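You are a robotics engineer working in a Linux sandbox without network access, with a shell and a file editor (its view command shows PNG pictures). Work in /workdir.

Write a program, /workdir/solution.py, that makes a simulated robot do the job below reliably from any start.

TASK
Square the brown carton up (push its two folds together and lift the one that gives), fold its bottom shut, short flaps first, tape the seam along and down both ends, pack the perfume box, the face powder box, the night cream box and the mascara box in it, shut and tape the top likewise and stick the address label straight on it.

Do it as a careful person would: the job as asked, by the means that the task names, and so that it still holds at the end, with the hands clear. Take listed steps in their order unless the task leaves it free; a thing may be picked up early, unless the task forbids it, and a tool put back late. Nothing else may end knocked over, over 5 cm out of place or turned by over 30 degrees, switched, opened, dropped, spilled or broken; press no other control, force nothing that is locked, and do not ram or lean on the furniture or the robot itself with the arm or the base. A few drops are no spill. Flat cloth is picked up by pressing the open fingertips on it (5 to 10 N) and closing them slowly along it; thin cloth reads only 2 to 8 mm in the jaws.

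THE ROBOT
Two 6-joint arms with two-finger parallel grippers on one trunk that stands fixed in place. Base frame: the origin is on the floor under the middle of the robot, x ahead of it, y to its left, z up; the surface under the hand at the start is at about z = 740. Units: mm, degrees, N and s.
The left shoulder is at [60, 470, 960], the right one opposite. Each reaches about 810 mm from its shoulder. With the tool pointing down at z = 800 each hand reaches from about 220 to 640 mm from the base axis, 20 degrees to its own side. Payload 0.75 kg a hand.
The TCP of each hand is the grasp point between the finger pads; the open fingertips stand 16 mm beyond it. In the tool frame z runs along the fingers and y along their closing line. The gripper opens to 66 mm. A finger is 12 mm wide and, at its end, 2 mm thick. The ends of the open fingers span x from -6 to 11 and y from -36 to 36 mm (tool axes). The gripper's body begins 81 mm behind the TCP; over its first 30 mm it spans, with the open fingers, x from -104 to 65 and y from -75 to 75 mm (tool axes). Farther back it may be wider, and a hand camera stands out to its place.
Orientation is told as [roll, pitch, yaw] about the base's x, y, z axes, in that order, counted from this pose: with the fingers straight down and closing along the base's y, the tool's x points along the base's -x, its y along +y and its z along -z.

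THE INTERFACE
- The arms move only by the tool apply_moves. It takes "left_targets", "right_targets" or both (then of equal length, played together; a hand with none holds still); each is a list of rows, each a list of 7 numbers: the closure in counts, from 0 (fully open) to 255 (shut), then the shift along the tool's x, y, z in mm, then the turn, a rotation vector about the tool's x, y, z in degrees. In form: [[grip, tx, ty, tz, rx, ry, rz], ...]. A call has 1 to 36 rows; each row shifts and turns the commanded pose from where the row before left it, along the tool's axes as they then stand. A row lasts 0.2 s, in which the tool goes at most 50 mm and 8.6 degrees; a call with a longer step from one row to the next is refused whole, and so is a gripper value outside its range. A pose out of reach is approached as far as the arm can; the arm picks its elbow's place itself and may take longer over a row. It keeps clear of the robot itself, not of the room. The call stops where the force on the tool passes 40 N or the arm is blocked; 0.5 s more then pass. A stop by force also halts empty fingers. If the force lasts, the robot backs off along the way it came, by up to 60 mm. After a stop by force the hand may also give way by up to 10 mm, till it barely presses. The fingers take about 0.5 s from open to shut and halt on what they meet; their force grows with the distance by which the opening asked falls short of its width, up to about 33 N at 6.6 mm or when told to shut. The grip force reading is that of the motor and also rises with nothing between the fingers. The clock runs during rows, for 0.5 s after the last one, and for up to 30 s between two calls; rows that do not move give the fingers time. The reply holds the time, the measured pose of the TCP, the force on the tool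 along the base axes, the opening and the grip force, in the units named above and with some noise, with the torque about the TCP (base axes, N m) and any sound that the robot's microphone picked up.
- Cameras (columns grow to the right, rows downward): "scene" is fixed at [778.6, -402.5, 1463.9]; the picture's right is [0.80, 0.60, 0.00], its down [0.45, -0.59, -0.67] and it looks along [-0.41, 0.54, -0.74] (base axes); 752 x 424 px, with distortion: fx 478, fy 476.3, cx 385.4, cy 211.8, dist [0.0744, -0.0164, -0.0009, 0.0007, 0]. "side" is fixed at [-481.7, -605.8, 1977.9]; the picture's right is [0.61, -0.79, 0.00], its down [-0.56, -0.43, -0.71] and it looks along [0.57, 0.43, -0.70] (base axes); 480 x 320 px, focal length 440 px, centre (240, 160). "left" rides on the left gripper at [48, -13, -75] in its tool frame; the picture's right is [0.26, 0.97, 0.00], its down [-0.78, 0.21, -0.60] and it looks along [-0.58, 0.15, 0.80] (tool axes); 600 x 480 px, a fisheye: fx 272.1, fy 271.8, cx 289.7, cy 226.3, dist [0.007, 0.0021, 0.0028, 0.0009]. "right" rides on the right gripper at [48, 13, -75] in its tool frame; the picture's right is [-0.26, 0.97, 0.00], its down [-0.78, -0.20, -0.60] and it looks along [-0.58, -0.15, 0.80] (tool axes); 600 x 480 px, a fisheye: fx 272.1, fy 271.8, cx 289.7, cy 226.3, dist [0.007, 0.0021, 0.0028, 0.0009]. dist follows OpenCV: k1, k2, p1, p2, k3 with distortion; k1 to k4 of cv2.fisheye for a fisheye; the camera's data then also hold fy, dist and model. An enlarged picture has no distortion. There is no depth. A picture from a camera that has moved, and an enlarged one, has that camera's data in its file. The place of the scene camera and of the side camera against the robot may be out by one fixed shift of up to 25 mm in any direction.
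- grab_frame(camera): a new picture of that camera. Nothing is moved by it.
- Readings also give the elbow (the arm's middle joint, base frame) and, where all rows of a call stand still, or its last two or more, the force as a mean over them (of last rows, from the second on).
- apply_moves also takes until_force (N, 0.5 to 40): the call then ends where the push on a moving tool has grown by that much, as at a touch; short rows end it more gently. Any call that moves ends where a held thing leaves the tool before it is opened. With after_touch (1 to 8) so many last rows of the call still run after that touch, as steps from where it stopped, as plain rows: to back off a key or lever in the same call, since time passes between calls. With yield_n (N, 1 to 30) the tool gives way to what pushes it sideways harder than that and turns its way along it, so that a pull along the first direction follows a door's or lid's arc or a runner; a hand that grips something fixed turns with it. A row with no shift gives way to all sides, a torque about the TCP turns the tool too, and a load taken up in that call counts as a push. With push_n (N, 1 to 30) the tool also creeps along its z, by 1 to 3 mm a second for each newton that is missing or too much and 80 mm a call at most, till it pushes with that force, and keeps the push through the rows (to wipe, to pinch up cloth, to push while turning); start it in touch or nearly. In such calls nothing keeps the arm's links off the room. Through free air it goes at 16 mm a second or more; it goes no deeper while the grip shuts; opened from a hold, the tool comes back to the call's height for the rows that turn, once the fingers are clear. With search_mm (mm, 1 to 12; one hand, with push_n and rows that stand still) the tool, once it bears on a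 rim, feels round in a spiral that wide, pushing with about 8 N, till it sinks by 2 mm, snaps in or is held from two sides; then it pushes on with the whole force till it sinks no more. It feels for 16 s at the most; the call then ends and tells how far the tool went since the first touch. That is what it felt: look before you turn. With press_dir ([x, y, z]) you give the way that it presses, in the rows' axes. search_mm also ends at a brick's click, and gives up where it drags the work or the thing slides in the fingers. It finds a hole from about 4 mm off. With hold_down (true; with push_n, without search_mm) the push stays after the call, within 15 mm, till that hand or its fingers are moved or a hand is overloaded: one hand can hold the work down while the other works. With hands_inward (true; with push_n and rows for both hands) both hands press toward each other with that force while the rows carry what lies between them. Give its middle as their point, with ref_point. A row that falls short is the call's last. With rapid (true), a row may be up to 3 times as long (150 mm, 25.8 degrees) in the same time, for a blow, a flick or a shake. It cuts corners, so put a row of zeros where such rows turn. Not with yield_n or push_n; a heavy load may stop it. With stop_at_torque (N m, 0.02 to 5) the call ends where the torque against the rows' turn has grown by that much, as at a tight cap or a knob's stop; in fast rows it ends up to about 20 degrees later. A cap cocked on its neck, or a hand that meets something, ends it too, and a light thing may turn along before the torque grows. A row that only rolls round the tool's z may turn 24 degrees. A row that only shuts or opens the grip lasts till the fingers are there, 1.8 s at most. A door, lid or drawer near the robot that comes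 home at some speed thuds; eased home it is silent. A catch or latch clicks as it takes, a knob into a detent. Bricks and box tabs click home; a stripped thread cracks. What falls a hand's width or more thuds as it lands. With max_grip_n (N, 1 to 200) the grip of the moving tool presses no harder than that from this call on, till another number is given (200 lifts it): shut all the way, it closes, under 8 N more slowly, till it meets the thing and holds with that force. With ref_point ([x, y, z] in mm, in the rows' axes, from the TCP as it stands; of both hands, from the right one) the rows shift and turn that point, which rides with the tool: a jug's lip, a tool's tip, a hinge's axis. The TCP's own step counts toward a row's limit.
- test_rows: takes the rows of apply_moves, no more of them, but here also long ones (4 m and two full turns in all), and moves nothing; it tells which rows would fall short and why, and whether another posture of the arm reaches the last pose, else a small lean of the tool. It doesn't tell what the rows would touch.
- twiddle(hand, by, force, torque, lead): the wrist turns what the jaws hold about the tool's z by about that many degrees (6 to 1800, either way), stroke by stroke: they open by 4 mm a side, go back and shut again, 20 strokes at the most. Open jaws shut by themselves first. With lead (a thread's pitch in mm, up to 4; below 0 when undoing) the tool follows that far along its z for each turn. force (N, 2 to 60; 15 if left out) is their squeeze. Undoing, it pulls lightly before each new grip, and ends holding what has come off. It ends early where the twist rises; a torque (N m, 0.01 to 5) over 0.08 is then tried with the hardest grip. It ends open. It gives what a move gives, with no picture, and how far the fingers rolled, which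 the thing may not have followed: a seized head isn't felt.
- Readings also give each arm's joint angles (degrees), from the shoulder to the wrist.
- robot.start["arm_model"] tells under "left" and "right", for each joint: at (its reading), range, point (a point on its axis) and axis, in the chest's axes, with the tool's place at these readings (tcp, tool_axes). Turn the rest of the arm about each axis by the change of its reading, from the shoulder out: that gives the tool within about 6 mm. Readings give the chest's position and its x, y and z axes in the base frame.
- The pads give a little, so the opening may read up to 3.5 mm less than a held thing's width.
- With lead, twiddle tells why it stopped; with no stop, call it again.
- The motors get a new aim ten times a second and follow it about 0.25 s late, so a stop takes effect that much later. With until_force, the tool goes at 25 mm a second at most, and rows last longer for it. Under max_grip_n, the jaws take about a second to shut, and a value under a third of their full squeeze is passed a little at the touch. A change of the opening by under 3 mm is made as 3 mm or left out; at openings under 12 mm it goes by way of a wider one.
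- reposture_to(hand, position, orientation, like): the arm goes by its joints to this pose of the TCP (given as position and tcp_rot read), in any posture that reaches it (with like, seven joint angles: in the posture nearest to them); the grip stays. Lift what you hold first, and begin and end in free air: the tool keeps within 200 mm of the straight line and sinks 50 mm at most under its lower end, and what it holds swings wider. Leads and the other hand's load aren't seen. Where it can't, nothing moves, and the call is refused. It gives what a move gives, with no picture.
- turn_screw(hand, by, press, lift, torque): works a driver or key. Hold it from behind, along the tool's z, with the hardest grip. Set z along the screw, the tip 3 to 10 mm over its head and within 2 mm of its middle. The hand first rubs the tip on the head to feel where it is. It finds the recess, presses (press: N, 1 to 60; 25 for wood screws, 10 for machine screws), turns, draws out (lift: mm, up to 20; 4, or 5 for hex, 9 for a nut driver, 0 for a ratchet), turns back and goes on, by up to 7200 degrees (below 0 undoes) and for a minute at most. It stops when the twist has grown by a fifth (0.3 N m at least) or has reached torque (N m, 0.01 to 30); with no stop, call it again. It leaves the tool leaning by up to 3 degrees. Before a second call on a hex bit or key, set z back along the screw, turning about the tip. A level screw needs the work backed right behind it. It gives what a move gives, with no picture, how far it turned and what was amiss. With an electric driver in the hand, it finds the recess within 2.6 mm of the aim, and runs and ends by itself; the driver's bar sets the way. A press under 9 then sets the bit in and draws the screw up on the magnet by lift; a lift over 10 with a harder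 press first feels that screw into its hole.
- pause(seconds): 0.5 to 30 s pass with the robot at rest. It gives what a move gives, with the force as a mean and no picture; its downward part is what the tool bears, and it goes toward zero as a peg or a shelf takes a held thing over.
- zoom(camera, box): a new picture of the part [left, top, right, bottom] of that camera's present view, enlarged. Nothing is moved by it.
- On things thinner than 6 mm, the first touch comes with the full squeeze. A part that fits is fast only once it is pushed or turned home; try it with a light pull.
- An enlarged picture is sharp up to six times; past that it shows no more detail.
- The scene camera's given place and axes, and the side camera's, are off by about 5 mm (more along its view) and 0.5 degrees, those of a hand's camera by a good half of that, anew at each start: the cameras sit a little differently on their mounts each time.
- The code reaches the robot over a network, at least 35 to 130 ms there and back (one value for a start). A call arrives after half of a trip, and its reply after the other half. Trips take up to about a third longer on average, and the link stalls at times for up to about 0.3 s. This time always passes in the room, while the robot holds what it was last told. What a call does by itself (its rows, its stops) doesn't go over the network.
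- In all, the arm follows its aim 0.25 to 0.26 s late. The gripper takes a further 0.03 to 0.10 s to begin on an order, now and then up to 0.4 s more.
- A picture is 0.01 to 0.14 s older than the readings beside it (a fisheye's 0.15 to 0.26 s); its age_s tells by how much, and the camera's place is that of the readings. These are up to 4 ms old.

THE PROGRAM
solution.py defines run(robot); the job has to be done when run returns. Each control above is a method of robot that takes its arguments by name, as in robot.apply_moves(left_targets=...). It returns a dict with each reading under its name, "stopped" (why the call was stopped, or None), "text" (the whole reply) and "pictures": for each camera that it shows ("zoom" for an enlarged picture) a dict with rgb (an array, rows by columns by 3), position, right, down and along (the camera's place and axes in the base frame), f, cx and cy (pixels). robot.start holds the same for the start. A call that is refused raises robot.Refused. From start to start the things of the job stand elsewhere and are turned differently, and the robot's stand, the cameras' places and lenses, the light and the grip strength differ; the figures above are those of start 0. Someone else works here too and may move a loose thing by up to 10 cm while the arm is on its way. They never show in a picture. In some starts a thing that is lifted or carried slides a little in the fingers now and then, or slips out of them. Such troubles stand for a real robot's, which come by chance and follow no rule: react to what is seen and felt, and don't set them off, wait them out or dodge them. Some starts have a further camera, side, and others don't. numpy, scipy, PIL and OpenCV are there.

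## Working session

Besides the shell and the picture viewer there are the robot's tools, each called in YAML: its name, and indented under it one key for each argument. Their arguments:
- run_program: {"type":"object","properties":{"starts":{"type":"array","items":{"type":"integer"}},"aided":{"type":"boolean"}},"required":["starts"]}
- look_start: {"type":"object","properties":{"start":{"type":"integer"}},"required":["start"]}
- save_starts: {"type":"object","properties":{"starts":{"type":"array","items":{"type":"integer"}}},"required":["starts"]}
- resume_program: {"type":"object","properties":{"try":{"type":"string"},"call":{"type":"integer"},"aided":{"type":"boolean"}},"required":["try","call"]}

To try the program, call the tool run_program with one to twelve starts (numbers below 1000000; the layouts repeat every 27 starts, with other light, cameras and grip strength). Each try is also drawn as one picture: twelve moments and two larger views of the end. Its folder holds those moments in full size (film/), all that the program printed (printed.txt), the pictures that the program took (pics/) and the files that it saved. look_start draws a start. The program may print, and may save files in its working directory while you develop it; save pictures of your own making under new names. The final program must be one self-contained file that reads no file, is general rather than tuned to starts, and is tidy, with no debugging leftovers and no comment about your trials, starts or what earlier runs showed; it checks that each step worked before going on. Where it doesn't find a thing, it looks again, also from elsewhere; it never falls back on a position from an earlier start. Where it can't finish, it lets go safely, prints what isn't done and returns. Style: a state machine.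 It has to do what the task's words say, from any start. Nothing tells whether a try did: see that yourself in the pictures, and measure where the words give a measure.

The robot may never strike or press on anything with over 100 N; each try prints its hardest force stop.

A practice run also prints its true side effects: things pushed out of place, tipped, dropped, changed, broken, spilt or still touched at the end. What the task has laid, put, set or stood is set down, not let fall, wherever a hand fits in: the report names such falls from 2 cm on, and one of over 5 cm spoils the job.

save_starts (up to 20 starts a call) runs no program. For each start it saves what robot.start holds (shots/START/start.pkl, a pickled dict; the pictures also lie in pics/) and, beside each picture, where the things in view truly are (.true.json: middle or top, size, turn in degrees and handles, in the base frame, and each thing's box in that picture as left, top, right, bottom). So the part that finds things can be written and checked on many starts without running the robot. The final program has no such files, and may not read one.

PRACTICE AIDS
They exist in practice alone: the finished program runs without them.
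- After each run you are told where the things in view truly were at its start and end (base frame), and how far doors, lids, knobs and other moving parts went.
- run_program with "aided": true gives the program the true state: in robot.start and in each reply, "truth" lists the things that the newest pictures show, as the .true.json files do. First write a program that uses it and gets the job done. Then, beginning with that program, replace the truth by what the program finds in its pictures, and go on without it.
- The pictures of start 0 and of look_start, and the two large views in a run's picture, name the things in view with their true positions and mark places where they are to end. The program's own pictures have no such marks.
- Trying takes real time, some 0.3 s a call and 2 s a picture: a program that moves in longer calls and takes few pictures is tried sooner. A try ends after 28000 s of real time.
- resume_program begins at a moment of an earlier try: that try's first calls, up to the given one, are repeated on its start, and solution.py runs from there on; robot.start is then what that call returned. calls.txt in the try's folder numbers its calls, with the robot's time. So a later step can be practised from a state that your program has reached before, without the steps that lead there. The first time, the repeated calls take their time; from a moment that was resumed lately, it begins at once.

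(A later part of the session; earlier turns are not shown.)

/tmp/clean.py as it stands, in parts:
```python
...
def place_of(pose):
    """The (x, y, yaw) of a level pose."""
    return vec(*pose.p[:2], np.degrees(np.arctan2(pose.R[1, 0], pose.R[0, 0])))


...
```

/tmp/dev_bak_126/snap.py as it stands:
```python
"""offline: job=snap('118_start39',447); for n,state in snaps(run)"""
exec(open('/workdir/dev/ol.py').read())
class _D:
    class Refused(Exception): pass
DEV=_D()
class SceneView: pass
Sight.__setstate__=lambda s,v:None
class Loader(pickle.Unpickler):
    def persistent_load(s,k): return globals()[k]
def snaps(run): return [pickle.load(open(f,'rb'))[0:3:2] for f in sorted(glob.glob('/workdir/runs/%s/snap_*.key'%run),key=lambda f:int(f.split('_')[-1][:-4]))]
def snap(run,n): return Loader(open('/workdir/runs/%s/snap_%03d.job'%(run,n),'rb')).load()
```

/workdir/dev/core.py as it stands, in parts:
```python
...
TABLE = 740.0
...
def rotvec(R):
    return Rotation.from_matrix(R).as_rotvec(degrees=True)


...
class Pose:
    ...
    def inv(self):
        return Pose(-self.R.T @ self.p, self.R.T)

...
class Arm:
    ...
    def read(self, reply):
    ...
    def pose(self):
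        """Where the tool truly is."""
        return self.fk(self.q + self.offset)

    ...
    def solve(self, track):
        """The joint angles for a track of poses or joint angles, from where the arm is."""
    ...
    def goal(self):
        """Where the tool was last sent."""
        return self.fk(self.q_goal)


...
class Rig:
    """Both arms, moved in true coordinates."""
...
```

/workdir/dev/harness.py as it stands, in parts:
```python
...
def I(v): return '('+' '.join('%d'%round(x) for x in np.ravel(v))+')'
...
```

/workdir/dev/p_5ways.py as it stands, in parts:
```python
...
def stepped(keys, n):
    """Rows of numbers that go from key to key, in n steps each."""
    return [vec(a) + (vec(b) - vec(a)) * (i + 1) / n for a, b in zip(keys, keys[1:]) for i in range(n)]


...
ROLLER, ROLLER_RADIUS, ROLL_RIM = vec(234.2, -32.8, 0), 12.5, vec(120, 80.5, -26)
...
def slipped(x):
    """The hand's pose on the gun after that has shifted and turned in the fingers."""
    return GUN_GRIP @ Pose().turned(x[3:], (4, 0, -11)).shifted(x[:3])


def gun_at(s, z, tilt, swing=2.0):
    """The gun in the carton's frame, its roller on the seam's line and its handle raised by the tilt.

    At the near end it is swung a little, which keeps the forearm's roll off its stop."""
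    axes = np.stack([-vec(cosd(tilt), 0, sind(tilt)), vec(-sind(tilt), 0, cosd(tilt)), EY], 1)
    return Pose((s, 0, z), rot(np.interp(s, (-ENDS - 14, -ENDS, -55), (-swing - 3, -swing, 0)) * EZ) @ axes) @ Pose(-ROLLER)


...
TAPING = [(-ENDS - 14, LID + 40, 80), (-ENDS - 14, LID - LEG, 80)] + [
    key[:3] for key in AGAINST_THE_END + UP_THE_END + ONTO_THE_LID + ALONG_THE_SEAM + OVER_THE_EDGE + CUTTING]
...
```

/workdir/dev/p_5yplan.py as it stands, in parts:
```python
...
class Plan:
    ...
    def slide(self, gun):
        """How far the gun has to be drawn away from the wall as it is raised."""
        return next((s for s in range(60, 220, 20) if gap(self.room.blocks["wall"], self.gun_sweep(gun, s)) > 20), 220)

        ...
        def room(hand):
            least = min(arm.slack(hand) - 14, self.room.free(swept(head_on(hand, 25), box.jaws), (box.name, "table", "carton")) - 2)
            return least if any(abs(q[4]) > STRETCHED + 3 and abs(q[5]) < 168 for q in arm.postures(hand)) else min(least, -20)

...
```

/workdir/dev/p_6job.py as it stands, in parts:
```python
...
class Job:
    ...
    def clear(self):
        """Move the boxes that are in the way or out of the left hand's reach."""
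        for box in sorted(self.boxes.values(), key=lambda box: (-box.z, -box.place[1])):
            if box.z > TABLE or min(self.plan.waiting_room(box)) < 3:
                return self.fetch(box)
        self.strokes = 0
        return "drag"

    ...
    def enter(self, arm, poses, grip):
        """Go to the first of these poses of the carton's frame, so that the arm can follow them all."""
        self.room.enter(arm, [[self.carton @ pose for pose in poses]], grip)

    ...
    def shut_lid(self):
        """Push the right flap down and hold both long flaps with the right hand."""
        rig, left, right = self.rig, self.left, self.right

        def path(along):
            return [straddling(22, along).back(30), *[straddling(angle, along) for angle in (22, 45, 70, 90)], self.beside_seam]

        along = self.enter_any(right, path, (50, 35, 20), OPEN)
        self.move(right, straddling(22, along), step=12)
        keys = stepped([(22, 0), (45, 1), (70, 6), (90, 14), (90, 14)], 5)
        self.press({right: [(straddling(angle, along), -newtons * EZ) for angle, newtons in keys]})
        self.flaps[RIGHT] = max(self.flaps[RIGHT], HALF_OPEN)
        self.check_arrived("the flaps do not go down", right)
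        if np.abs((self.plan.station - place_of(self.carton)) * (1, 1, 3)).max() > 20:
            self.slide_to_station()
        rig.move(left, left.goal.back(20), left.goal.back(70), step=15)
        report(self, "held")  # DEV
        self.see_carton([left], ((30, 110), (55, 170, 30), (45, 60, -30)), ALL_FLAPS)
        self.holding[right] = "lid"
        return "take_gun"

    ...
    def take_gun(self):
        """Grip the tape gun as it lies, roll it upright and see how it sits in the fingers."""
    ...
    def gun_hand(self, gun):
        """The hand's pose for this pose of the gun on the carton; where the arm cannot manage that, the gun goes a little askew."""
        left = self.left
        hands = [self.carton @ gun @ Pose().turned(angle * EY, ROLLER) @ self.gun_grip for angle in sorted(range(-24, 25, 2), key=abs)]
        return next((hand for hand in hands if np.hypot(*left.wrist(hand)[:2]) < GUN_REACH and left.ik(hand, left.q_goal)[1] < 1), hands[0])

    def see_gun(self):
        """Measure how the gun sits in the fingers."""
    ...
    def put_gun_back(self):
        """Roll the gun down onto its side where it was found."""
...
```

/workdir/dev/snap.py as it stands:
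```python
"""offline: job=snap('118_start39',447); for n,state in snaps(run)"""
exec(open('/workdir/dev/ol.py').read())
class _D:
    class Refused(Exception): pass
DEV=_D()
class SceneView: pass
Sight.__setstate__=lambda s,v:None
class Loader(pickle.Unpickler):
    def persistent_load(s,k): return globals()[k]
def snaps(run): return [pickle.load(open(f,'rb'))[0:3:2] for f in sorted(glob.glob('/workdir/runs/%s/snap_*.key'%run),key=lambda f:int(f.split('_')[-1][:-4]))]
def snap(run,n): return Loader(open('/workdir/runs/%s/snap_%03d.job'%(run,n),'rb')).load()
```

View /workdir/v/a.png

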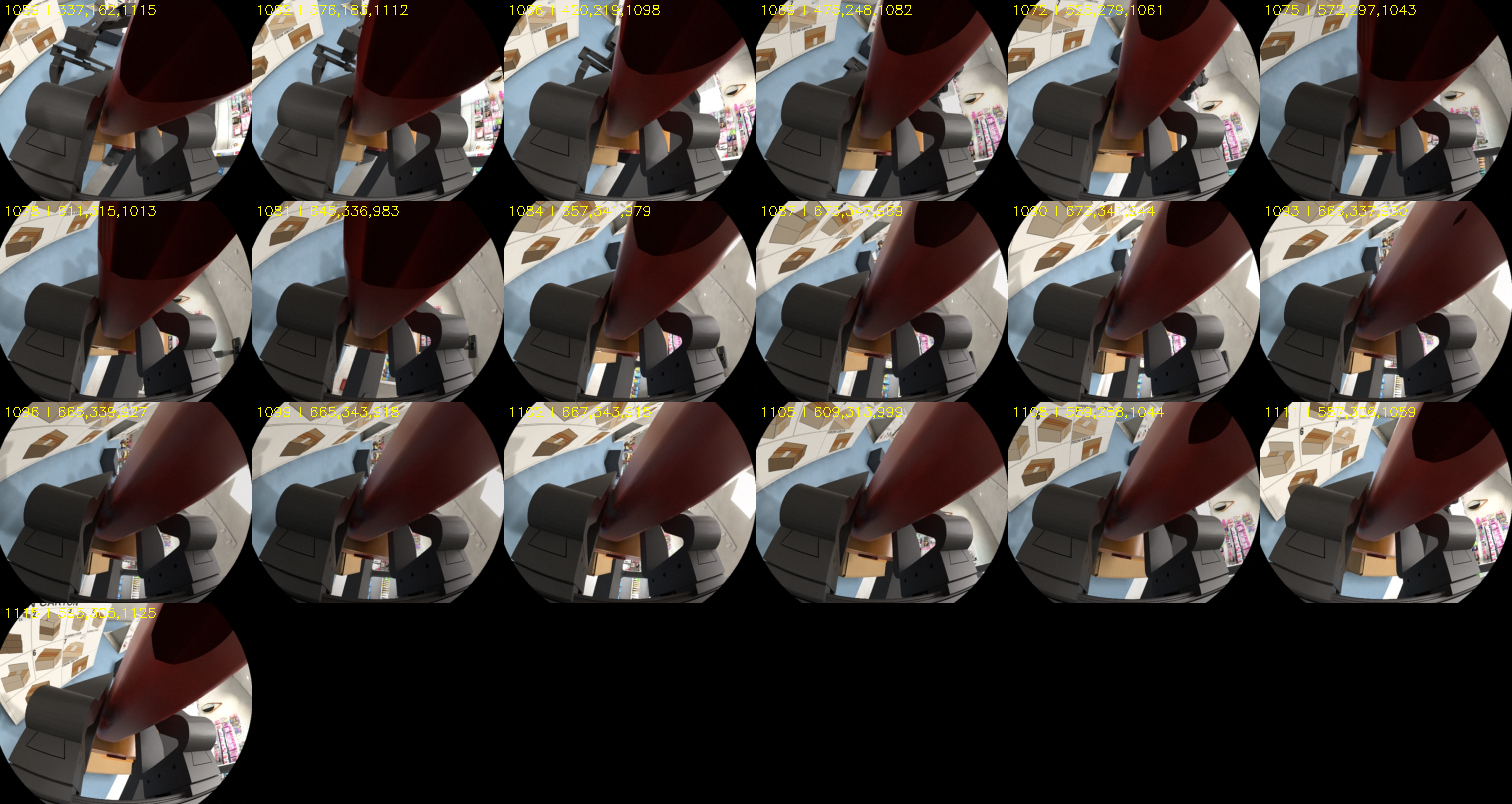

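```bash
cd /workdir; cat > dev/slips.py <<'E'
import re,glob,sys
for f in sorted(glob.glob('/workdir/runs/*/printed.txt')):
    run=f.split('/')[-2]
    if int(run[:3])<int(sys.argv[1]): continue
    out=[];cur=None
    for l in open(f):
        if l.startswith('== start_tape'): cur=[];out.append(cur)
        m=re.search(r'slip \(([^)]*)\) +(\d+)',l)
        if m and cur is not None: cur.append([*map(float,m[1].split()),int(m[2])])
    print(run[:3],run.split('start')[1],'L%d'%(int(run.split('start')[1])%27),' | '.join('%d %d %d %d s%d'%(c[0][2],c[min(5,len(c)-1)][2],c[min(10,len(c)-1)][2],c[-1][2],min(x[4] for x in c)) for c in out if c))
E
python3 dev/slips.py 112; grep -n "def gunrep" -A14 dev/dbg.py
```

```text
112 77 L23 
113 77 L23 
115 27 L0 -2 -3 -3 0 s85
115 31 L4 -10 -14 -14 -8 s74 | -14 -15 -18 -12 s72
115 56 L2 
115 57 L3 
115 69 L15 -4 -8 -8 -7 s77
115 77 L23 -8 -11 -10 -2 s80
116 77 L23 
117 77 L23 
118 27 L0 -1 -2 -2 3 s85
118 31 L4 -1 -1 0 6 s77 | -11 -13 -12 -7 s75
118 39 L12 -26 -28 -28 -28 s53 | -23 -23 -23 -23 s50
118 56 L2 8 5 4 10 s82 | -9 -12 -13 -13 s86 | -13 -19 -20 -20 s83 | -2 -5 -5 4 s80
118 57 L3 -1 -3 -2 6 s69 | -1 -4 -3 -1 s71 | -11 -12 -12 -12 s88 | -1 -2 -2 -4 s51
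118 59 L5 
118 77 L23 -4 -6 -6 2 s83 | -6 -10 -10 -11 s84
118 79 L25 -1 -2 -2 -3 s50 | -22 -23 -23 -23 s85 | -15 -16 -16 -16 s89
119 39 L12 
120 81 L0 0 -2 -3 4 s85 | 1 -1 -2 -2 s92 | -13 -13 -14 -6 s66
120 84 L3 
120 86 L5 
120 88 L7 0 -1 -1 0 s83 | 1 -1 -1 1 s84
120 89 L8 
120 90 L9 
120 91 L10 0 -2 -2 1 s84 | 0 -1 -2 -1 s83
120 92 L11 -1 -3 -3 4 s79 | 0 -4 -4 -3 s85
120 93 L12 -6 -10 -11 -11 s80 | -3 -6 -6 4 s76 | -4 -7 -7 5 s82 | 0 -4 -4 -2 s82
120 94 L13 
120 95 L14 
120 96 L15 0 -3 -2 4 s83 | -14 -20 -16 -3 s71
121 84 L3 -13 -18 -15 -10 s73 | -3 -7 -6 3 s82
121 86 L5 0 -2 -2 1 s81 | -10 -12 -13 -13 s86 | 0 -4 -4 0 s80
121 89 L8 -2 -5 -6 3 s83 | -1 -5 -5 1 s82
121 90 L9 0 -3 -3 3 s82 | -5 -7 -6 -2 s84
121 94 L13 
121 95 L14 -6 -8 -8 -2 s79 | -4 -8 -8 -8 s85 | -5 -8 -9 -2 s80
122 90 L9 
123 90 L9 
124 100 L19 -3 -5 -5 1 s90 | 0 -2 -4 -3 s82
124 101 L20 -4 -6 -6 -2 s86 | -1 -3 -4 5 s83
124 102 L21 
124 103 L22 -1 -2 -3 2 s91 | -3 -8 -10 -7 s84
124 117 L9 0 -2 -3 1 s87 | -6 -9 -10 -4 s78
124 121 L13 -19 -20 -18 -5 s68 | -1 -6 -5 5 s78
124 97 L16 -1 -2 -2 0 s80 | 0 -1 -2 -1 s82
124 98 L17 -2 -4 -6 2 s88 | -15 -19 -19 -5 s72
125 113 L5 -18 -18 -25 -25 s50 | 2 1 -1 8 s80 | -18 -18 -26 -14 s50
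125 129 L21 0 -2 -3 -2 s84 | -1 -3 -4 -3 s88
125 132 L24 
125 133 L25 0 -1 -2 0 s78 | 0 -1 -1 2 s83
125 134 L26 0 -2 -3 4 s85 | 0 -3 -4 2 s83
126 135 L0 
126 142 L7 
126 147 L12 
126 149 L14 
126 154 L19 
126 157 L22 
126 159 L24 
126 161 L26 
127 157 L22 
128 135 L0 -12 -15 -20 -5 s81 | -13 -15 -14 -1 s71
128 149 L14 -6 -8 -8 -1 s85 | -14 -14 -14 -7 s82
128 154 L19 0 -2 -3 0 s76 | -3 -5 -7 -5 s79
128 157 L22 0 -1 -2 2 s83 | 0 -2 -3 -1 s85
128 160 L25 -10 -11 -11 -4 s81 | -2 -4 -5 -1 s77
128 161 L26 -2 -2 -4 2 s82 | 0 -1 -2 1 s84
128 167 L5 -6 -7 -6 3 s85 | -18 -21 -30 -21 s50 | -7 -15 -17 -24 s50 | -8 -12 -14 -14 s50
128 173 L11 0 -2 -2 0 s86
```

```bash
cd /workdir; cat dev/std.txt dev/mk.sh; grep -n "def gunrep" -A14 dev/*.py | cut -c1-260; grep -n "^def tell" -A14 dev/*.py | cut -c1-220; grep -n "^def run" -A45 dev/harness.py | cut -c1-220
```

```text
def before(j): j.troubles.clear()
def after(j):
    global END
    if j.troubles.total()>3: END=j.state
    if j.state=='back_off': tell()
#!/bin/bash
# mk.sh < experiment : builds solution.py from the parts, the harness and stdin
cd /workdir; cat dev/core.py $(ls dev/p_*.py 2>/dev/null) dev/harness.py - > solution.py; python3 -m py_compile solution.py
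dev/harness.py:180:def gunrep(job,key,zoom=0):
dev/harness.py-181-    T=dict(getattr(DEV,'last',{})); L=job.left; G=job.carton.inv()@L.pose@slipped(job.slip).inv(); t=trueroller(job,T)
dev/harness.py-182-    F=vec(key[3],0,key[4])-job.carton.R.T@(L.pose@job.gun_grip.inv()@ROLLER-L.goal@job.gun_grip.inv()@ROLLER)/(5.5 if key[2]>50 else 3.2,3,2.5 if key[2]>50 else 4.5)
dev/harness.py-183-    print('  G',I(key),'seen',I([*(G@ROLLER),np.degrees(np.arctan2(-G.R[2,0],-G.R[0,0]))]),'true',t is not None and I(t),'F %.1f %.1f'%(F[0],F[2]),'w',L.width,'slip',I(job.slip[[0,2,4,5]]),round(job.share*100),*heard())
dev/harness.py-184-    if zoom: szoom(job.carton@G@ROLLER,zoom)
dev/harness.py-185-def labelrep(job,tag,half=22):
dev/harness.py-186-    R=job.right; P=R.pose@vec(4,0,25) if tag not in('out','L off','end') else job.carton@LABEL_PLACE.p
dev/harness.py-187-    T={}
dev/harness.py-188-    for c in ('scene','side'):
dev/harness.py-189-        try: T.update(szoom(P,half if c=='scene' else half*.7,c))
dev/harness.py-190-        except Exception: pass
dev/harness.py-191-    t=T.get('address label'); print('  L',tag,'w',R.width,t and ('in tool',R.pose.inv()@vec(t['centre']),'on carton',job.carton.inv()@vec(t['centre']),'yaw %.1f'%wrap(t['yaw']-place_of(job.carton)[2]),'tilt',t['tilt'],t['size'],t.get('foot_t
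dev/harness.py-192-
dev/harness.py-193-def packrep(job,box):
dev/harness.py-194-    s=job.scout.shot(job.left); t=getattr(DEV,'last',{}).get(box.name); b,share=box.fitted([s])
dev/harness.py:97:def tell(tag='',T=None):
dev/harness.py-98-    T=TT() if T is None else T; c=cpose(T); print('  T',tag,c.p.round(),'hd %.1f up %.2f'%(wrap(place_of(c)[2],180),c.R[2,2]),flaps(T),*heard())
dev/harness.py-99-    return T
dev/harness.py-100-def truecarton(job,T):
dev/harness.py-101-    c=cpose(T)
dev/harness.py-102-    if c.R[:,2]@job.carton.R[:,2]<0: c=c@Pose(R=rot((180,0,0)))
dev/harness.py-103-    if c.R[:,0]@job.carton.R[:,0]<0: c=c@Pose(R=rot((0,0,180)))
dev/harness.py-104-    return c
dev/harness.py-105-def check_carton(job,T=None):
dev/harness.py-106-    T=T or TT(); d=job.carton.inv()@truecarton(job,T); print('  true-seen',d.p,rotvec(d.R),flaps(T))
dev/harness.py-107-def report(job,tag,zoom=0):
dev/harness.py-108-    T=TT(('side',))
dev/harness.py-109-    if len(T)<9: T=TT(('scene',))|T
dev/harness.py-110-    if zoom: szoom(job.carton.p+(0,0,50),zoom)
dev/harness.py-111-    d=job.carton.inv()@truecarton(job,T); k='b' if not job.turned else 't'
144:def run(robot):
145-    global DEV,JOB
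146-    DEV=Dev(robot)
147-    if robot.start['time_s']>1: JOB=restore(robot); JOB.rig.note(robot.start)
148-    else:
149-        JOB=Job(DEV); JOB.start_id=0; JOB.views={k:SceneView(v) for k,v in robot.start['pictures'].items()}
150-        for v in JOB.views.values(): v.rgb=None
151-    if FIRST: JOB.state=FIRST
152-    try:
153-        before(JOB)
154-        while JOB.state!=END and JOB.state!='done':
155-            t0=time.process_time(); print('== %s (call %d, %.0f s)'%(JOB.state,DEV.n,DEV.t))
156-            if hasattr(JOB,'advance'): JOB.advance()
157-            else: JOB.state=getattr(JOB,JOB.state)()
158-            JOB.rig.note(DEV.pause(seconds=.5)); snapshot(JOB); after(JOB)
159-            if time.process_time()-t0>15: print('   cpu',round(time.process_time()-t0))
160-        print('== end at %s (call %d, %.0f s)'%(JOB.state,DEV.n,DEV.t),len(JOB.to_do),'to do')
161-    except Exception: print(''.join(l for l in traceback.format_exc().splitlines(1) if '^' not in l and '~~' not in l)[-600:],'call',DEV.n)
162-    pickle.dump(dict(shots=DEV.shots,start={k:v for k,v in robot.start.items() if k!='pictures'},offs=[(a.offset,a.skew) for a in JOB.rig.arms]),open('shots.pkl','wb')); print('-'*2100)
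163-def chop(every=4,zoom=0,upto=99):
164-    """report inside Job.press"""
165-    press=Job.press
166-    def p(self,rows):
167-        n=max(map(len,rows.values()))
168-        for k,i in enumerate(range(0,n,every)):
169-            if k>=upto: raise KeyError
170-            press(self,{a:r[min(i,len(r)-1):i+every] for a,r in rows.items()}); report(self,'row %d'%(i+every),zoom)
171-    Job.press=p
172-def trueroller(job,T):
173-    t=T.get('red tape gun')
174-    if not t or not t.get('handles'): return None
175-    h,c=job.carton.inv()@vec([t['handles'][0],t['centre']]); d=c-h; a=np.degrees(np.arctan2(-d[2],-d[0]))
176-    e=gun_at(0,0,0).R@vec(93.4,17.2,0); al=a-np.degrees(np.arctan2(-e[2],-e[0]))
177-    r=c-gun_at(0,0,al)@vec(93.4,17.2,0); r[1]=c[1]+d[1]*1.45
178-    return np.r_[r,wrap(al)]
179-def I(v): return '('+' '.join('%d'%round(x) for x in np.ravel(v))+')'
180-def gunrep(job,key,zoom=0):
181-    T=dict(getattr(DEV,'last',{})); L=job.left; G=job.carton.inv()@L.pose@slipped(job.slip).inv(); t=trueroller(job,T)
182-    F=vec(key[3],0,key[4])-job.carton.R.T@(L.pose@job.gun_grip.inv()@ROLLER-L.goal@job.gun_grip.inv()@ROLLER)/(5.5 if key[2]>50 else 3.2,3,2.5 if key[2]>50 else 4.5)
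183-    print('  G',I(key),'seen',I([*(G@ROLLER),np.degrees(np.arctan2(-G.R[2,0],-G.R[0,0]))]),'true',t is not None and I(t),'F %.1f %.1f'%(F[0],F[2]),'w',L.width,'slip',I(job.slip[[0,2,4,5]]),round(job.share*100),*heard
184-    if zoom: szoom(job.carton@G@ROLLER,zoom)
185-def labelrep(job,tag,half=22):
186-    R=job.right; P=R.pose@vec(4,0,25) if tag not in('out','L off','end') else job.carton@LABEL_PLACE.p
187-    T={}
188-    for c in ('scene','side'):
189-        try: T.update(szoom(P,half if c=='scene' else half*.7,c))
```

```bash
cd /workdir; cat > /tmp/a.py <<'E'
exec(open('/workdir/dev/snap.py').read())
import re
for f in sorted(glob.glob('/workdir/runs/12[4-8]*')):
    run=f.split('/')[-1]
    try: ss=snaps(run)
    except Exception as e: continue
    firsts=[];flag=False
    for l in open(f+'/printed.txt'):
        if l.startswith('== start_tape'): flag=True
        m=re.search(r'slip \(([^)]*)\) +(\d+)',l)
        if m and flag: firsts.append(m[1]); flag=False
    k=0
    for n,st in ss:
        if st=='start_tape':
            try: j=snap(run,n)
            except Exception as e: print(run,n,'x'); continue
            print(run,n,'gun',place_of(j.gun).round(),'slide',j.plan.slide(j.gun),'slip',j.slip[[0,2,4,5]].round(),'w',j.left.width,'then',firsts[k] if k<len(firsts) else None); k+=1
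E
python3 /tmp/a.py
```

```text
124_start100 500 gun [482. 461.   4.] slide 120 slip [ 0.  1. -1. -1.] w 19.6 then 1 5 -3 -1
124_start100 1004 gun [487. 448.   5.] slide 100 slip [0. 1. 1. 0.] w 19.6 then 1 2 0 1
124_start101 471 gun [423. 561. -16.] slide 160 slip [ 0.  2. -3. -0.] w 19.5 then 0 2 -4 0
124_start101 988 gun [426. 551. -14.] slide 140 slip [-0. -1. -1. -0.] w 21.7 then -1 -1 -1 1
124_start103 437 gun [365. 515.   4.] slide 140 slip [ 0.  2.  0. -1.] w 19.4 then 0 4 -1 0
124_start103 951 gun [365. 513.   5.] slide 140 slip [-0. -1. -3. -0.] w 21.6 then 0 0 -3 1
124_start117 442 gun [481. 485.  -0.] slide 100 slip [ 0.  1.  0. -0.] w 19.4 then 0 1 0 0
124_start117 935 gun [487. 480.   0.] slide 100 slip [-0.  0. -2. -0.] w 19.7 then 0 2 -6 1
124_start121 404 gun [399. 491.   1.] slide 100 slip [ -0.   5. -13.  -0.] w 19.5 then 0 7 -19 2
124_start121 995 gun [403. 484.   4.] slide 100 slip [-0.  1. -1.  1.] w 19.5 then 1 0 -1 1
124_start97 472 gun [415. 441.   0.] slide 140 slip [-0.  0. -0. -0.] w 20.2 then 0 1 -1 0
124_start97 980 gun [416. 441.   1.] slide 140 slip [ 0.  1.  0. -1.] w 19.7 then 0 1 0 -1
124_start98 554 gun [437. 390.  -0.] slide 100 slip [-0.  1. -2. -1.] w 19.4 then 0 1 -2 0
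124_start98 1052 gun [443. 380.   3.] slide 80 slip [ 0.  2. -9. -3.] w 19.7 then 0 4 -15 0
125_start113 476 gun [372. 420.   6.] slide 120 slip [-0.  2. -5. -0.] w 19.5 then 0 4 -18 -1
125_start113 555 gun [382. 415.   7.] slide 120 slip [-0. -0. -5.  1.] w 21.6 then 0 -3 2 2
125_start113 1073 gun [379. 413.   9.] slide 120 slip [  0.   2. -12.  -4.] w 19.8 then 0 5 -18 0
125_start129 454 gun [527. 437.  -1.] slide 80 slip [ 0.  1.  0. -0.] w 19.6 then 0 2 0 0
125_start129 952 gun [539. 435.  -2.] slide 80 slip [-0.  0. -1. -1.] w 20.0 then -1 1 -1 0
125_start133 474 gun [336. 393.  -1.] slide 100 slip [ 0.  1.  0. -1.] w 19.5 then 0 2 0 0
125_start133 977 gun [343. 390.  -1.] slide 80 slip [ 0.  1.  0. -1.] w 19.8 then 0 1 0 0
125_start134 463 gun [528. 421.   5.] slide 120 slip [-0.  1.  1.  1.] w 19.6 then -1 2 0 2
125_start134 969 gun [533. 418.   8.] slide 120 slip [-0.  0.  0. -0.] w 20.2 then -1 1 0 0
128_start135 455 gun [359. 486.  -5.] slide 140 slip [  0.   3. -10.  -3.] w 19.8 then 0 5 -12 1
128_start135 945 gun [367. 481.  -5.] slide 120 slip [ -0.   4. -10.  -2.] w 19.9 then -1 5 -13 2
128_start149 436 gun [351. 490.   0.] slide 140 slip [ 0.  2. -5. -0.] w 19.5 then 0 2 -6 1
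128_start149 939 gun [357. 482.   4.] slide 140 slip [  0.   2. -11.  -1.] w 19.8 then 0 4 -14 1
128_start154 556 gun [482. 460.   4.] slide 120 slip [-0. -1. -0. -1.] w 20.5 then -1 -1 0 0
128_start154 1061 gun [485. 454.   5.] slide 100 slip [-0. -1. -3.  1.] w 21.8 then -1 -1 -3 2
128_start157 473 gun [366. 515.   4.] slide 140 slip [-0.  0.  0. -0.] w 20.5 then -1 1 0 0
128_start157 973 gun [374. 510.   4.] slide 120 slip [ 0.  2.  1. -1.] w 19.5 then 0 3 0 0
128_start160 478 gun [337. 393.  -1.] slide 100 slip [ 0.  1.  0. -1.] w 19.9 then 0 3 -10 -2
128_start160 964 gun [343. 389.  -1.] slide 80 slip [ 0.  1. -1. -1.] w 19.5 then 0 2 -2 -1
128_start161 466 gun [529. 420.   4.] slide 120 slip [ 0.  2. -0. -1.] w 19.2 then 0 6 -2 0
128_start161 959 gun [530. 412.   5.] slide 120 slip [ 0.  1.  1. -1.] w 19.5 then 0 2 0 0
128_start167 446 gun [371. 420.   6.] slide 120 slip [ 0.  1. -5.  1.] w 19.2 then 0 2 -6 2
128_start167 954 gun [372. 415.   4.] slide 120 slip [  0.   2. -14.  -4.] w 19.7 then 0 4 -18 -2
128_start167 1149 gun [376. 415.   7.] slide 120 slip [ 0.  1. -4.  0.] w 19.2 then 0 4 -7 3
128_start167 1354 gun [375. 412.   7.] slide 120 slip [ 0.  1. -5.  0.] w 19.2 then 0 4 -8 4
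128_start173 434 gun [424. 446.  -7.] slide 80 slip [0. 1. 0. 0.] w 19.6 then 0 1 0 0
```

```bash
cd /workdir; cat > /tmp/exp.txt <<'E'
END='start_tape'
def before(j):
    j.troubles.clear()
    play=Rig.play
    def p(self,tracks,grips=None,pushes=None,free=False,**o):
        if j.holding[j.left]!='gun': return play(self,tracks,grips,pushes,free,**o)
        t=tracks[j.left]
        if not hasattr(j,'began'): j.began=1; j.slip=np.zeros(6)
        for i in range(0,len(t),2):
            play(self,{j.left:t[i:i+2]},grips,pushes,False,**o)
            j.see_gun(); L=j.left; G=L.pose@slipped(j.slip).inv()
            print('   row',i,'miss',I(L.pose.p-L.goal.p),I(rotvec(L.goal.R.T@L.pose.R)),'F',I(L.force),'M',(L.pose.R.T@L.moment).round(2).tolist(),'slip',I(j.slip),round(100*j.share),'w',L.width,'rim',I(G@ROLL_RIM-(0,0,TABLE)),'roller',I(G@ROLLER-(0,0,TABLE)),'zz %.2f'%L.pose.R[2,2],'q',I(L.q))
    Rig.play=p
def after(j): pass
E
dev/mk.sh < /tmp/exp.txt
```

```text
(no output)
```

resume_program:
  try: "128_start167"
  call: 938
  aided: true

```text
start 167: the program ran to its end; ended at 1704 s after 84 calls; force stops 0; side effects: pc carton back top is still touched; pc carton front top is still touched; pc gun is still touched; picture: runs/129_start167/film.png
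truly, at the start (base frame, mm): brown carton middle [338.0, 12.0, 742.0], turned -67.0 degrees; perfume box middle [298.0, 293.0, 757.0], turned 179.0 degrees; brown carton inside top [301.0, -4.0, 813.0], turned -67.0 degrees; face powder box middle [318.0, -303.0, 752.0], turned 164.0 degrees; night cream box middle [384.0, 250.0, 758.0], turned 120.0 degrees; mascara box middle [550.0, 5.0, 751.0], turned -106.0 degrees; address label middle [456.0, -315.0, 815.0], turned -64.0 degrees; brown carton back wall middle [391.0, -118.0, 751.0], turned to 178.0 degrees (shut 90.0, open 0.0); brown carton back bottom flap middle [316.0, -149.0, 751.0], turned to 0.0 degrees (shut 90.0, open 0.0); brown carton back top flap middle [467.0, -86.0, 751.0], turned to 0.0 degrees (shut 90.0, open 0.0); label feeder middle [513.0, -287.0, 777.0], turned -64.0 degrees; brown carton left wall middle [326.0, 39.0, 748.0], turned to 2.0 degrees (shut 90.0, open 0.0); brown carton left top flap middle [398.0, 69.0, 748.0], turned to 0.0 degrees (shut 90.0, open 0.0); brown carton front top flap middle [413.0, 43.0, 742.0], turned to 0.0 degrees (shut 90.0, open 0.0); brown carton left bottom flap middle [255.0, 10.0, 748.0], turned to 0.0 degrees (shut 90.0, open 0.0); brown carton front bottom flap middle [263.0, -20.0, 742.0], turned to 0.0 degrees (shut 90.0, open 0.0)
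truly, at the end (base frame, mm): brown carton middle [335.0, 218.0, 787.0], turned 25.0 degrees; perfume box middle [335.0, 138.0, 764.0], turned -65.0 degrees; brown carton inside top [365.0, 153.0, 748.0], turned 25.0 degrees; face powder box middle [403.0, 171.0, 759.0], turned -65.0 degrees; night cream box middle [403.0, 171.0, 789.0], turned 25.0 degrees; address label middle [456.0, -315.0, 815.0], turned -64.0 degrees; brown carton right top flap middle [425.0, 182.0, 829.0], turned to 90.0 degrees (shut 90.0, open 0.0); brown carton back top flap middle [381.0, 121.0, 833.0], turned to 90.3 degrees (shut 90.0, open 0.0); brown carton front top flap middle [350.0, 186.0, 833.0], turned to 90.3 degrees (shut 90.0, open 0.0); red tape gun middle [359.0, 357.0, 1081.0], turned -166.0 degrees; brown carton right wall middle [458.0, 197.0, 787.0], turned to 89.8 degrees (shut 90.0, open 0.0); brown carton back wall middle [397.0, 88.0, 787.0], turned to 90.2 degrees (shut 90.0, open 0.0); brown carton left top flap middle [306.0, 125.0, 829.0], turned to 90.0 degrees (shut 90.0, open 0.0); brown carton back bottom flap middle [381.0, 121.0, 742.0], turned to 90.0 degrees (shut 90.0, open 0.0); brown carton front bottom flap middle [350.0, 186.0, 742.0], turned to 90.0 degrees (shut 90.0, open 0.0); brown carton left bottom flap middle [306.0, 125.0, 745.0], turned to 89.7 degrees (shut 90.0, open 0.0)
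truly, parts that move: brown carton back wall turns from 90 (shut) to 0 (open) degrees: 178 at the start, 45 to 178 on the way, 90.2 at the end; brown carton back bottom flap turns from 90 (shut) to 0 (open) degrees: 0 at the start, -1.5 to 90.3 on the way, 90 at the end; brown carton back top flap turns from 90 (shut) to 0 (open) degrees: 0 at the start, -80.9 to 90.3 on the way, 90.3 at the end; brown carton left wall turns from 90 (shut) to 0 (open) degrees: 2 at the start, 2 to 135 on the way, 89.8 at the end; brown carton left top flap turns from 90 (shut) to 0 (open) degrees: 0 at the start, 0 to 99.1 on the way, 90 at the end; brown carton front top flap turns from 90 (shut) to 0 (open) degrees: 0 at the start, -85.8 to 90.3 on the way, 90.3 at the end; brown carton left bottom flap turns from 90 (shut) to 0 (open) degrees: 0 at the start, -0.1 to 95.4 on the way, 89.7 at the end; brown carton front bottom flap turns from 90 (shut) to 0 (open) degrees: 0 at the start, -1.5 to 90.3 on the way, 90 at the end
 118 84 99 72)
   row 26 miss (2 0 1) (0 0 1) F (0 1 -7) M [-0.17, -0.05, 0.22] slip (-3 0 3 0 -4 0) 91 w 19.2 rim (300 329 332) roller (339 349 174) zz -0.01 q (-15 6 117 86 99 85)
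   row 28 miss (2 -1 0) (0 0 0) F (0 0 -7) M [-0.07, -0.02, 0.23] slip (-3 0 3 0 -5 1) 91 w 19.2 rim (299 322 370) roller (309 339 208) zz -0.00 q (-15 3 117 87 98 99)
== end at start_tape (call 1022, 1704 s) 2 to do
------------------------------------------------------------------------------------------------------------------------------------------------------------------------------------------------------------------------------------------------------------------------------------------------------------------------------------------------------------------------------------------------------------------------------------------------------------------------------------------------------------------------------------------------------------------------------------------------------------------------------------------------------------------------------------------------------------------------------------------------------------------------------------------------------------------------------------------------------------------------------------------------------------------------------------------------------------------------------------------------------------------------------------------------------------------------------------------------------------------------------------------------------------------------------------------------------------------------------------------------------------------------------------------------------------------------------------------------------------------------------------------------------------------------------------------------------------------------------------------------------------------------------------------------------------------------------------------------------------------------------------------------------------------------------------------------------------------------------------------------------------------------------------------------------------------------------------------------------------------------------------------------------------------------------------------------------------------------------------------------------------------------------------------------------------------------------------------------------------------------------------------------------------------------------------
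```

```bash
cd /workdir; grep row runs/129_start167/printed.txt | cut -c1-200
```

```text
   row 0 miss (-2 0 0) (0 0 0) F (1 0 3) M [-0.14, 0.01, 0.06] slip (0 0 0 0 1 -1) 90 w 19.4 rim (486 503 4) roller (606 396 31) zz -1.00 q (7 27 118 2 35 10)
   row 0 miss (-4 1 -4) (0 1 0) F (5 0 -7) M [0.03, 0.03, -0.0] slip (0 0 0 0 0 0) 92 w 19.4 rim (483 492 -2) roller (605 392 40) zz -0.99 q (4 25 119 17 36 -5)
   row 2 miss (-3 1 -3) (0 1 -1) F (5 0 -6) M [-0.1, 0.13, -0.03] slip (0 0 1 0 -2 0) 92 w 19.4 rim (482 478 -3) roller (605 386 52) zz -0.95 q (0 24 120 31 39 -19)
   row 4 miss (-2 3 -3) (0 0 -1) F (4 1 -4) M [-0.24, -0.09, 0.01] slip (0 0 1 0 -2 0) 92 w 19.4 rim (481 467 -3) roller (605 386 65) zz -0.89 q (-4 24 121 42 44 -31)
   row 6 miss (-2 1 -1) (0 0 -1) F (-1 0 1) M [-0.26, -0.13, 0.01] slip (0 0 2 0 -5 1) 94 w 19.4 rim (481 450 -3) roller (604 378 75) zz -0.81 q (-7 25 121 52 49 -41)
   row 8 miss (-2 2 -1) (0 0 -1) F (-3 0 0) M [-0.18, -0.03, -0.08] slip (0 0 2 0 -5 1) 94 w 19.4 rim (479 437 -3) roller (603 379 85) zz -0.72 q (-10 26 121 59 56 -49)
   row 10 miss (1 2 -1) (0 0 -1) F (-3 -1 0) M [-0.12, 0.02, -0.12] slip (-1 0 2 0 -5 1) 94 w 19.4 rim (481 425 -3) roller (605 381 94) zz -0.60 q (-13 29 120 65 63 -55)
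   row 12 miss (1 2 -1) (0 0 -1) F (-4 -1 0) M [-0.12, 0.02, -0.15] slip (-1 0 2 0 -5 1) 94 w 19.4 rim (480 411 -2) roller (604 383 100) zz -0.47 q (-16 33 119 69 70 -61)
   row 14 miss (2 1 0) (0 0 -1) F (-2 -1 -1) M [-0.1, 0.04, -0.2] slip (-1 0 2 0 -5 1) 94 w 19.4 rim (480 403 -2) roller (603 383 103) zz -0.40 q (-17 35 118 71 74 -63)
   row 0 miss (1 0 1) (0 0 -1) F (-3 -1 -2) M [-0.09, 0.1, -0.3] slip (-2 0 2 0 -5 1) 93 w 19.4 rim (481 388 1) roller (601 384 110) zz -0.25 q (-18 40 117 74 82 -68)
   row 2 miss (-1 0 -2) (0 0 -1) F (2 0 -9) M [-0.05, -0.02, -0.3] slip (-2 0 2 0 -5 1) 93 w 19.4 rim (470 378 3) roller (599 385 103) zz -0.17 q (-18 42 117 75 86 -64)
   row 4 miss (0 0 -2) (0 0 0) F (4 1 -9) M [-0.04, -0.02, -0.23] slip (-3 0 2 0 -5 2) 93 w 19.4 rim (454 375 17) roller (598 386 94) zz -0.16 q (-18 38 117 75 88 -53)
   row 6 miss (0 -1 -1) (0 0 0) F (3 1 -7) M [-0.01, -0.04, -0.21] slip (-3 0 3 0 -5 1) 94 w 19.2 rim (436 371 33) roller (590 385 85) zz -0.15 q (-18 35 118 75 89 -40)
   row 8 miss (0 0 -2) (0 0 -1) F (3 1 -8) M [-0.06, -0.04, -0.18] slip (-3 0 3 0 -5 1) 94 w 19.2 rim (417 367 50) roller (577 384 75) zz -0.14 q (-17 32 119 75 91 -28)
   row 10 miss (1 0 -2) (0 0 -1) F (4 1 -8) M [-0.04, -0.05, -0.17] slip (-3 0 3 0 -4 1) 94 w 19.2 rim (401 365 72) roller (562 387 72) zz -0.12 q (-17 29 119 76 92 -16)
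   row 12 miss (0 0 -3) (0 0 0) F (4 1 -8) M [-0.07, -0.03, -0.07] slip (-3 0 3 0 -5 2) 93 w 19.2 rim (380 360 96) roller (539 383 67) zz -0.11 q (-17 26 119 76 94 -4)
   row 14 miss (-1 0 -2) (0 0 0) F (4 2 -7) M [-0.04, -0.01, -0.02] slip (-4 0 3 0 -4 1) 89 w 19.2 rim (363 356 124) roller (515 381 70) zz -0.09 q (-17 23 120 77 95 8)
   row 16 miss (-1 0 -2) (0 0 0) F (3 1 -8) M [-0.03, -0.08, -0.03] slip (-4 0 3 0 -5 1) 94 w 19.2 rim (347 351 153) roller (488 376 75) zz -0.07 q (-16 20 120 78 96 21)
   row 18 miss (-1 0 -3) (0 0 -1) F (0 0 -7) M [0.03, -0.1, 0.04] slip (-4 0 3 0 -5 1) 83 w 19.4 rim (331 346 185) roller (455 369 82) zz -0.06 q (-16 17 120 79 97 34)
   row 20 miss (1 1 -1) (0 0 0) F (0 0 -8) M [0.03, -0.1, 0.06] slip (-4 0 3 0 -5 1) 85 w 19.4 rim (321 341 221) roller (428 364 100) zz -0.04 q (-16 14 119 81 98 46)
   row 22 miss (2 1 0) (0 0 0) F (0 0 -7) M [0.07, -0.04, 0.16] slip (-3 0 3 0 -7 3) 90 w 19.4 rim (312 334 261) roller (395 352 122) zz -0.03 q (-16 11 118 82 99 59)
   row 24 miss (1 -1 0) (0 0 0) F (1 1 -7) M [-0.11, -0.03, 0.18] slip (-3 0 3 0 -5 1) 82 w 19.4 rim (304 331 294) roller (366 351 145) zz -0.02 q (-15 9 118 84 99 72)
   row 26 miss (2 0 1) (0 0 1) F (0 1 -7) M [-0.17, -0.05, 0.22] slip (-3 0 3 0 -4 0) 91 w 19.2 rim (300 329 332) roller (339 349 174) zz -0.01 q (-15 6 117 86 99 85)
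   row 28 miss (2 -1 0) (0 0 0) F (0 0 -7) M [-0.07, -0.02, 0.23] slip (-3 0 3 0 -5 1) 91 w 19.2 rim (299 322 370) roller (309 339 208) zz -0.00 q (-15 3 117 87 98 99)
```

```bash
cd /workdir; sed -i 's/range(0,len(t),2)/range(0,len(t),36)/; s/t\[i:i+2\]/t[i:i+36]/' /tmp/exp.txt; dev/mk.sh < /tmp/exp.txt
```

```text
(no output)
```

resume_program:
  try: "128_start167"
  call: 938
  aided: true

```text
start 167: the program ran to its end; ended at 1667 s after 22 calls; force stops 0; side effects: pc carton back top is still touched; pc carton front top is still touched; pc gun is still touched; picture: runs/130_start167/film.png
truly, at the start (base frame, mm): brown carton middle [338.0, 12.0, 742.0], turned -67.0 degrees; perfume box middle [298.0, 293.0, 757.0], turned 179.0 degrees; brown carton inside top [301.0, -4.0, 813.0], turned -67.0 degrees; face powder box middle [318.0, -303.0, 752.0], turned 164.0 degrees; night cream box middle [384.0, 250.0, 758.0], turned 120.0 degrees; mascara box middle [550.0, 5.0, 751.0], turned -106.0 degrees; address label middle [456.0, -315.0, 815.0], turned -64.0 degrees; brown carton back wall middle [391.0, -118.0, 751.0], turned to 178.0 degrees (shut 90.0, open 0.0); brown carton back bottom flap middle [316.0, -149.0, 751.0], turned to 0.0 degrees (shut 90.0, open 0.0); brown carton back top flap middle [467.0, -86.0, 751.0], turned to 0.0 degrees (shut 90.0, open 0.0); label feeder middle [513.0, -287.0, 777.0], turned -64.0 degrees; brown carton left wall middle [326.0, 39.0, 748.0], turned to 2.0 degrees (shut 90.0, open 0.0); brown carton left top flap middle [398.0, 69.0, 748.0], turned to 0.0 degrees (shut 90.0, open 0.0); brown carton front top flap middle [413.0, 43.0, 742.0], turned to 0.0 degrees (shut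 90.0, open 0.0); brown carton left bottom flap middle [255.0, 10.0, 748.0], turned to 0.0 degrees (shut 90.0, open 0.0); brown carton front bottom flap middle [263.0, -20.0, 742.0], turned to 0.0 degrees (shut 90.0, open 0.0)
truly, at the end (base frame, mm): brown carton middle [335.0, 218.0, 787.0], turned 25.0 degrees; address label middle [456.0, -315.0, 815.0], turned -64.0 degrees; brown carton right top flap middle [425.0, 182.0, 829.0], turned to 90.0 degrees (shut 90.0, open 0.0); brown carton back top flap middle [381.0, 121.0, 833.0], turned to 90.3 degrees (shut 90.0, open 0.0); brown carton front top flap middle [350.0, 186.0, 833.0], turned to 90.3 degrees (shut 90.0, open 0.0); red tape gun middle [357.0, 353.0, 1076.0], turned -153.0 degrees; brown carton right wall middle [458.0, 197.0, 787.0], turned to 89.8 degrees (shut 90.0, open 0.0); brown carton back wall middle [397.0, 88.0, 787.0], turned to 90.2 degrees (shut 90.0, open 0.0); brown carton left top flap middle [306.0, 125.0, 829.0], turned to 90.0 degrees (shut 90.0, open 0.0); brown carton left wall middle [274.0, 109.0, 787.0], turned to 89.8 degrees (shut 90.0, open 0.0); carton leaflet middle [738.0, 84.0, 873.0], turned -89.0 degrees
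truly, parts that move: brown carton back wall turns from 90 (shut) to 0 (open) degrees: 178 at the start, 90.2 to 178 on the way, 90.2 at the end; brown carton back bottom flap turns from 90 (shut) to 0 (open) degrees: 0 at the start, 0 to 0 on the way, 0 at the end; brown carton back top flap turns from 90 (shut) to 0 (open) degrees: 0 at the start, 0 to 90.3 on the way, 90.3 at the end; brown carton left wall turns from 90 (shut) to 0 (open) degrees: 2 at the start, 2 to 89.8 on the way, 89.8 at the end; brown carton left top flap turns from 90 (shut) to 0 (open) degrees: 0 at the start, 0 to 90 on the way, 90 at the end; brown carton front top flap turns from 90 (shut) to 0 (open) degrees: 0 at the start, 0 to 90.3 on the way, 90.3 at the end; brown carton left bottom flap turns from 90 (shut) to 0 (open) degrees: 0 at the start, 0 to 0 on the way, 0 at the end; brown carton front bottom flap turns from 90 (shut) to 0 (open) degrees: 0 at the start, 0 to 90 on the way, 90 at the end
118 2 36 10)
   row 0 miss (0 2 -2) (-1 0 -1) F (-3 0 0) M [-0.04, 0.07, -0.08] slip (-1 0 3 0 -6 2) 95 w 20.0 rim (480 403 -3) roller (603 381 101) zz -0.40 q (-17 35 119 71 74 -64)
   row 0 miss (0 1 -3) (1 0 1) F (0 1 -7) M [-0.09, -0.1, 0.26] slip (-1 0 4 0 -12 -2) 88 w 19.4 rim (299 316 363) roller (317 320 201) zz -0.01 q (-15 3 117 86 98 98)
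== end at start_tape (call 960, 1666 s) 2 to do
------------------------------------------------------------------------------------------------------------------------------------------------------------------------------------------------------------------------------------------------------------------------------------------------------------------------------------------------------------------------------------------------------------------------------------------------------------------------------------------------------------------------------------------------------------------------------------------------------------------------------------------------------------------------------------------------------------------------------------------------------------------------------------------------------------------------------------------------------------------------------------------------------------------------------------------------------------------------------------------------------------------------------------------------------------------------------------------------------------------------------------------------------------------------------------------------------------------------------------------------------------------------------------------------------------------------------------------------------------------------------------------------------------------------------------------------------------------------------------------------------------------------------------------------------------------------------------------------------------------------------------------------------------------------------------------------------------------------------------------------------------------------------------------------------------------------------------------------------------------------------------------------------------------------------------------------------------------------------------------------------------------------------------------------------------------------------------------------------------------------------------------------------------------------------------
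```

```bash
cd /workdir; grep row runs/130_start167/printed.txt | cut -c1-200
```

```text
   row 0 miss (0 0 0) (0 0 0) F (0 -1 5) M [-0.16, -0.0, -0.01] slip (0 0 0 0 0 -1) 90 w 20.0 rim (487 503 4) roller (607 396 31) zz -1.00 q (7 27 118 2 36 10)
   row 0 miss (0 2 -2) (-1 0 -1) F (-3 0 0) M [-0.04, 0.07, -0.08] slip (-1 0 3 0 -6 2) 95 w 20.0 rim (480 403 -3) roller (603 381 101) zz -0.40 q (-17 35 119 71 74 -64)
   row 0 miss (0 1 -3) (1 0 1) F (0 1 -7) M [-0.09, -0.1, 0.26] slip (-1 0 4 0 -12 -2) 88 w 19.4 rim (299 316 363) roller (317 320 201) zz -0.01 q (-15 3 117 86 98 98)
```

```bash
cd /workdir; cat > /tmp/exp.txt <<'E'
END='take_gun'
def before(j):
    j.troubles.clear(); L=j.left
    play=Rig.play; V={}
    def rep(tag):
        j.see_gun(); print('   row',tag,'slip',I(j.slip),round(100*j.share),'w',L.width,'zz %.2f'%L.pose.R[2,2],'q',I(L.q))
    def p(self,tracks,grips=None,pushes=None,free=False,**o):
        if j.holding[L]!='gun' or not V['on']: return play(self,tracks,grips,pushes,free,**o)
        t=tracks[L]
        if len(t)==1: j.slip=np.zeros(6)
        else:
            qs=[L.q_goal]+L.solve(t); t=stepped(qs,V['k'])
        play(self,{L:t},grips,pushes,free,**o); rep('k%d n%d'%(V['k'],len(t)))
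    Rig.play=p
    for k in (2,1,4,1,2):
        V.update(k=k,on=1); j.take_gun()
        path=[j.gun_hand(gun_at(*key,5)) for key in TAPING[:2]]
        j.room.enter(L,[path],None,("carton","table","clutter"))
        V['on']=0; j.put_gun_back()
def after(j): pass
E
dev/mk.sh < /tmp/exp.txt
```

```text
(no output)
```

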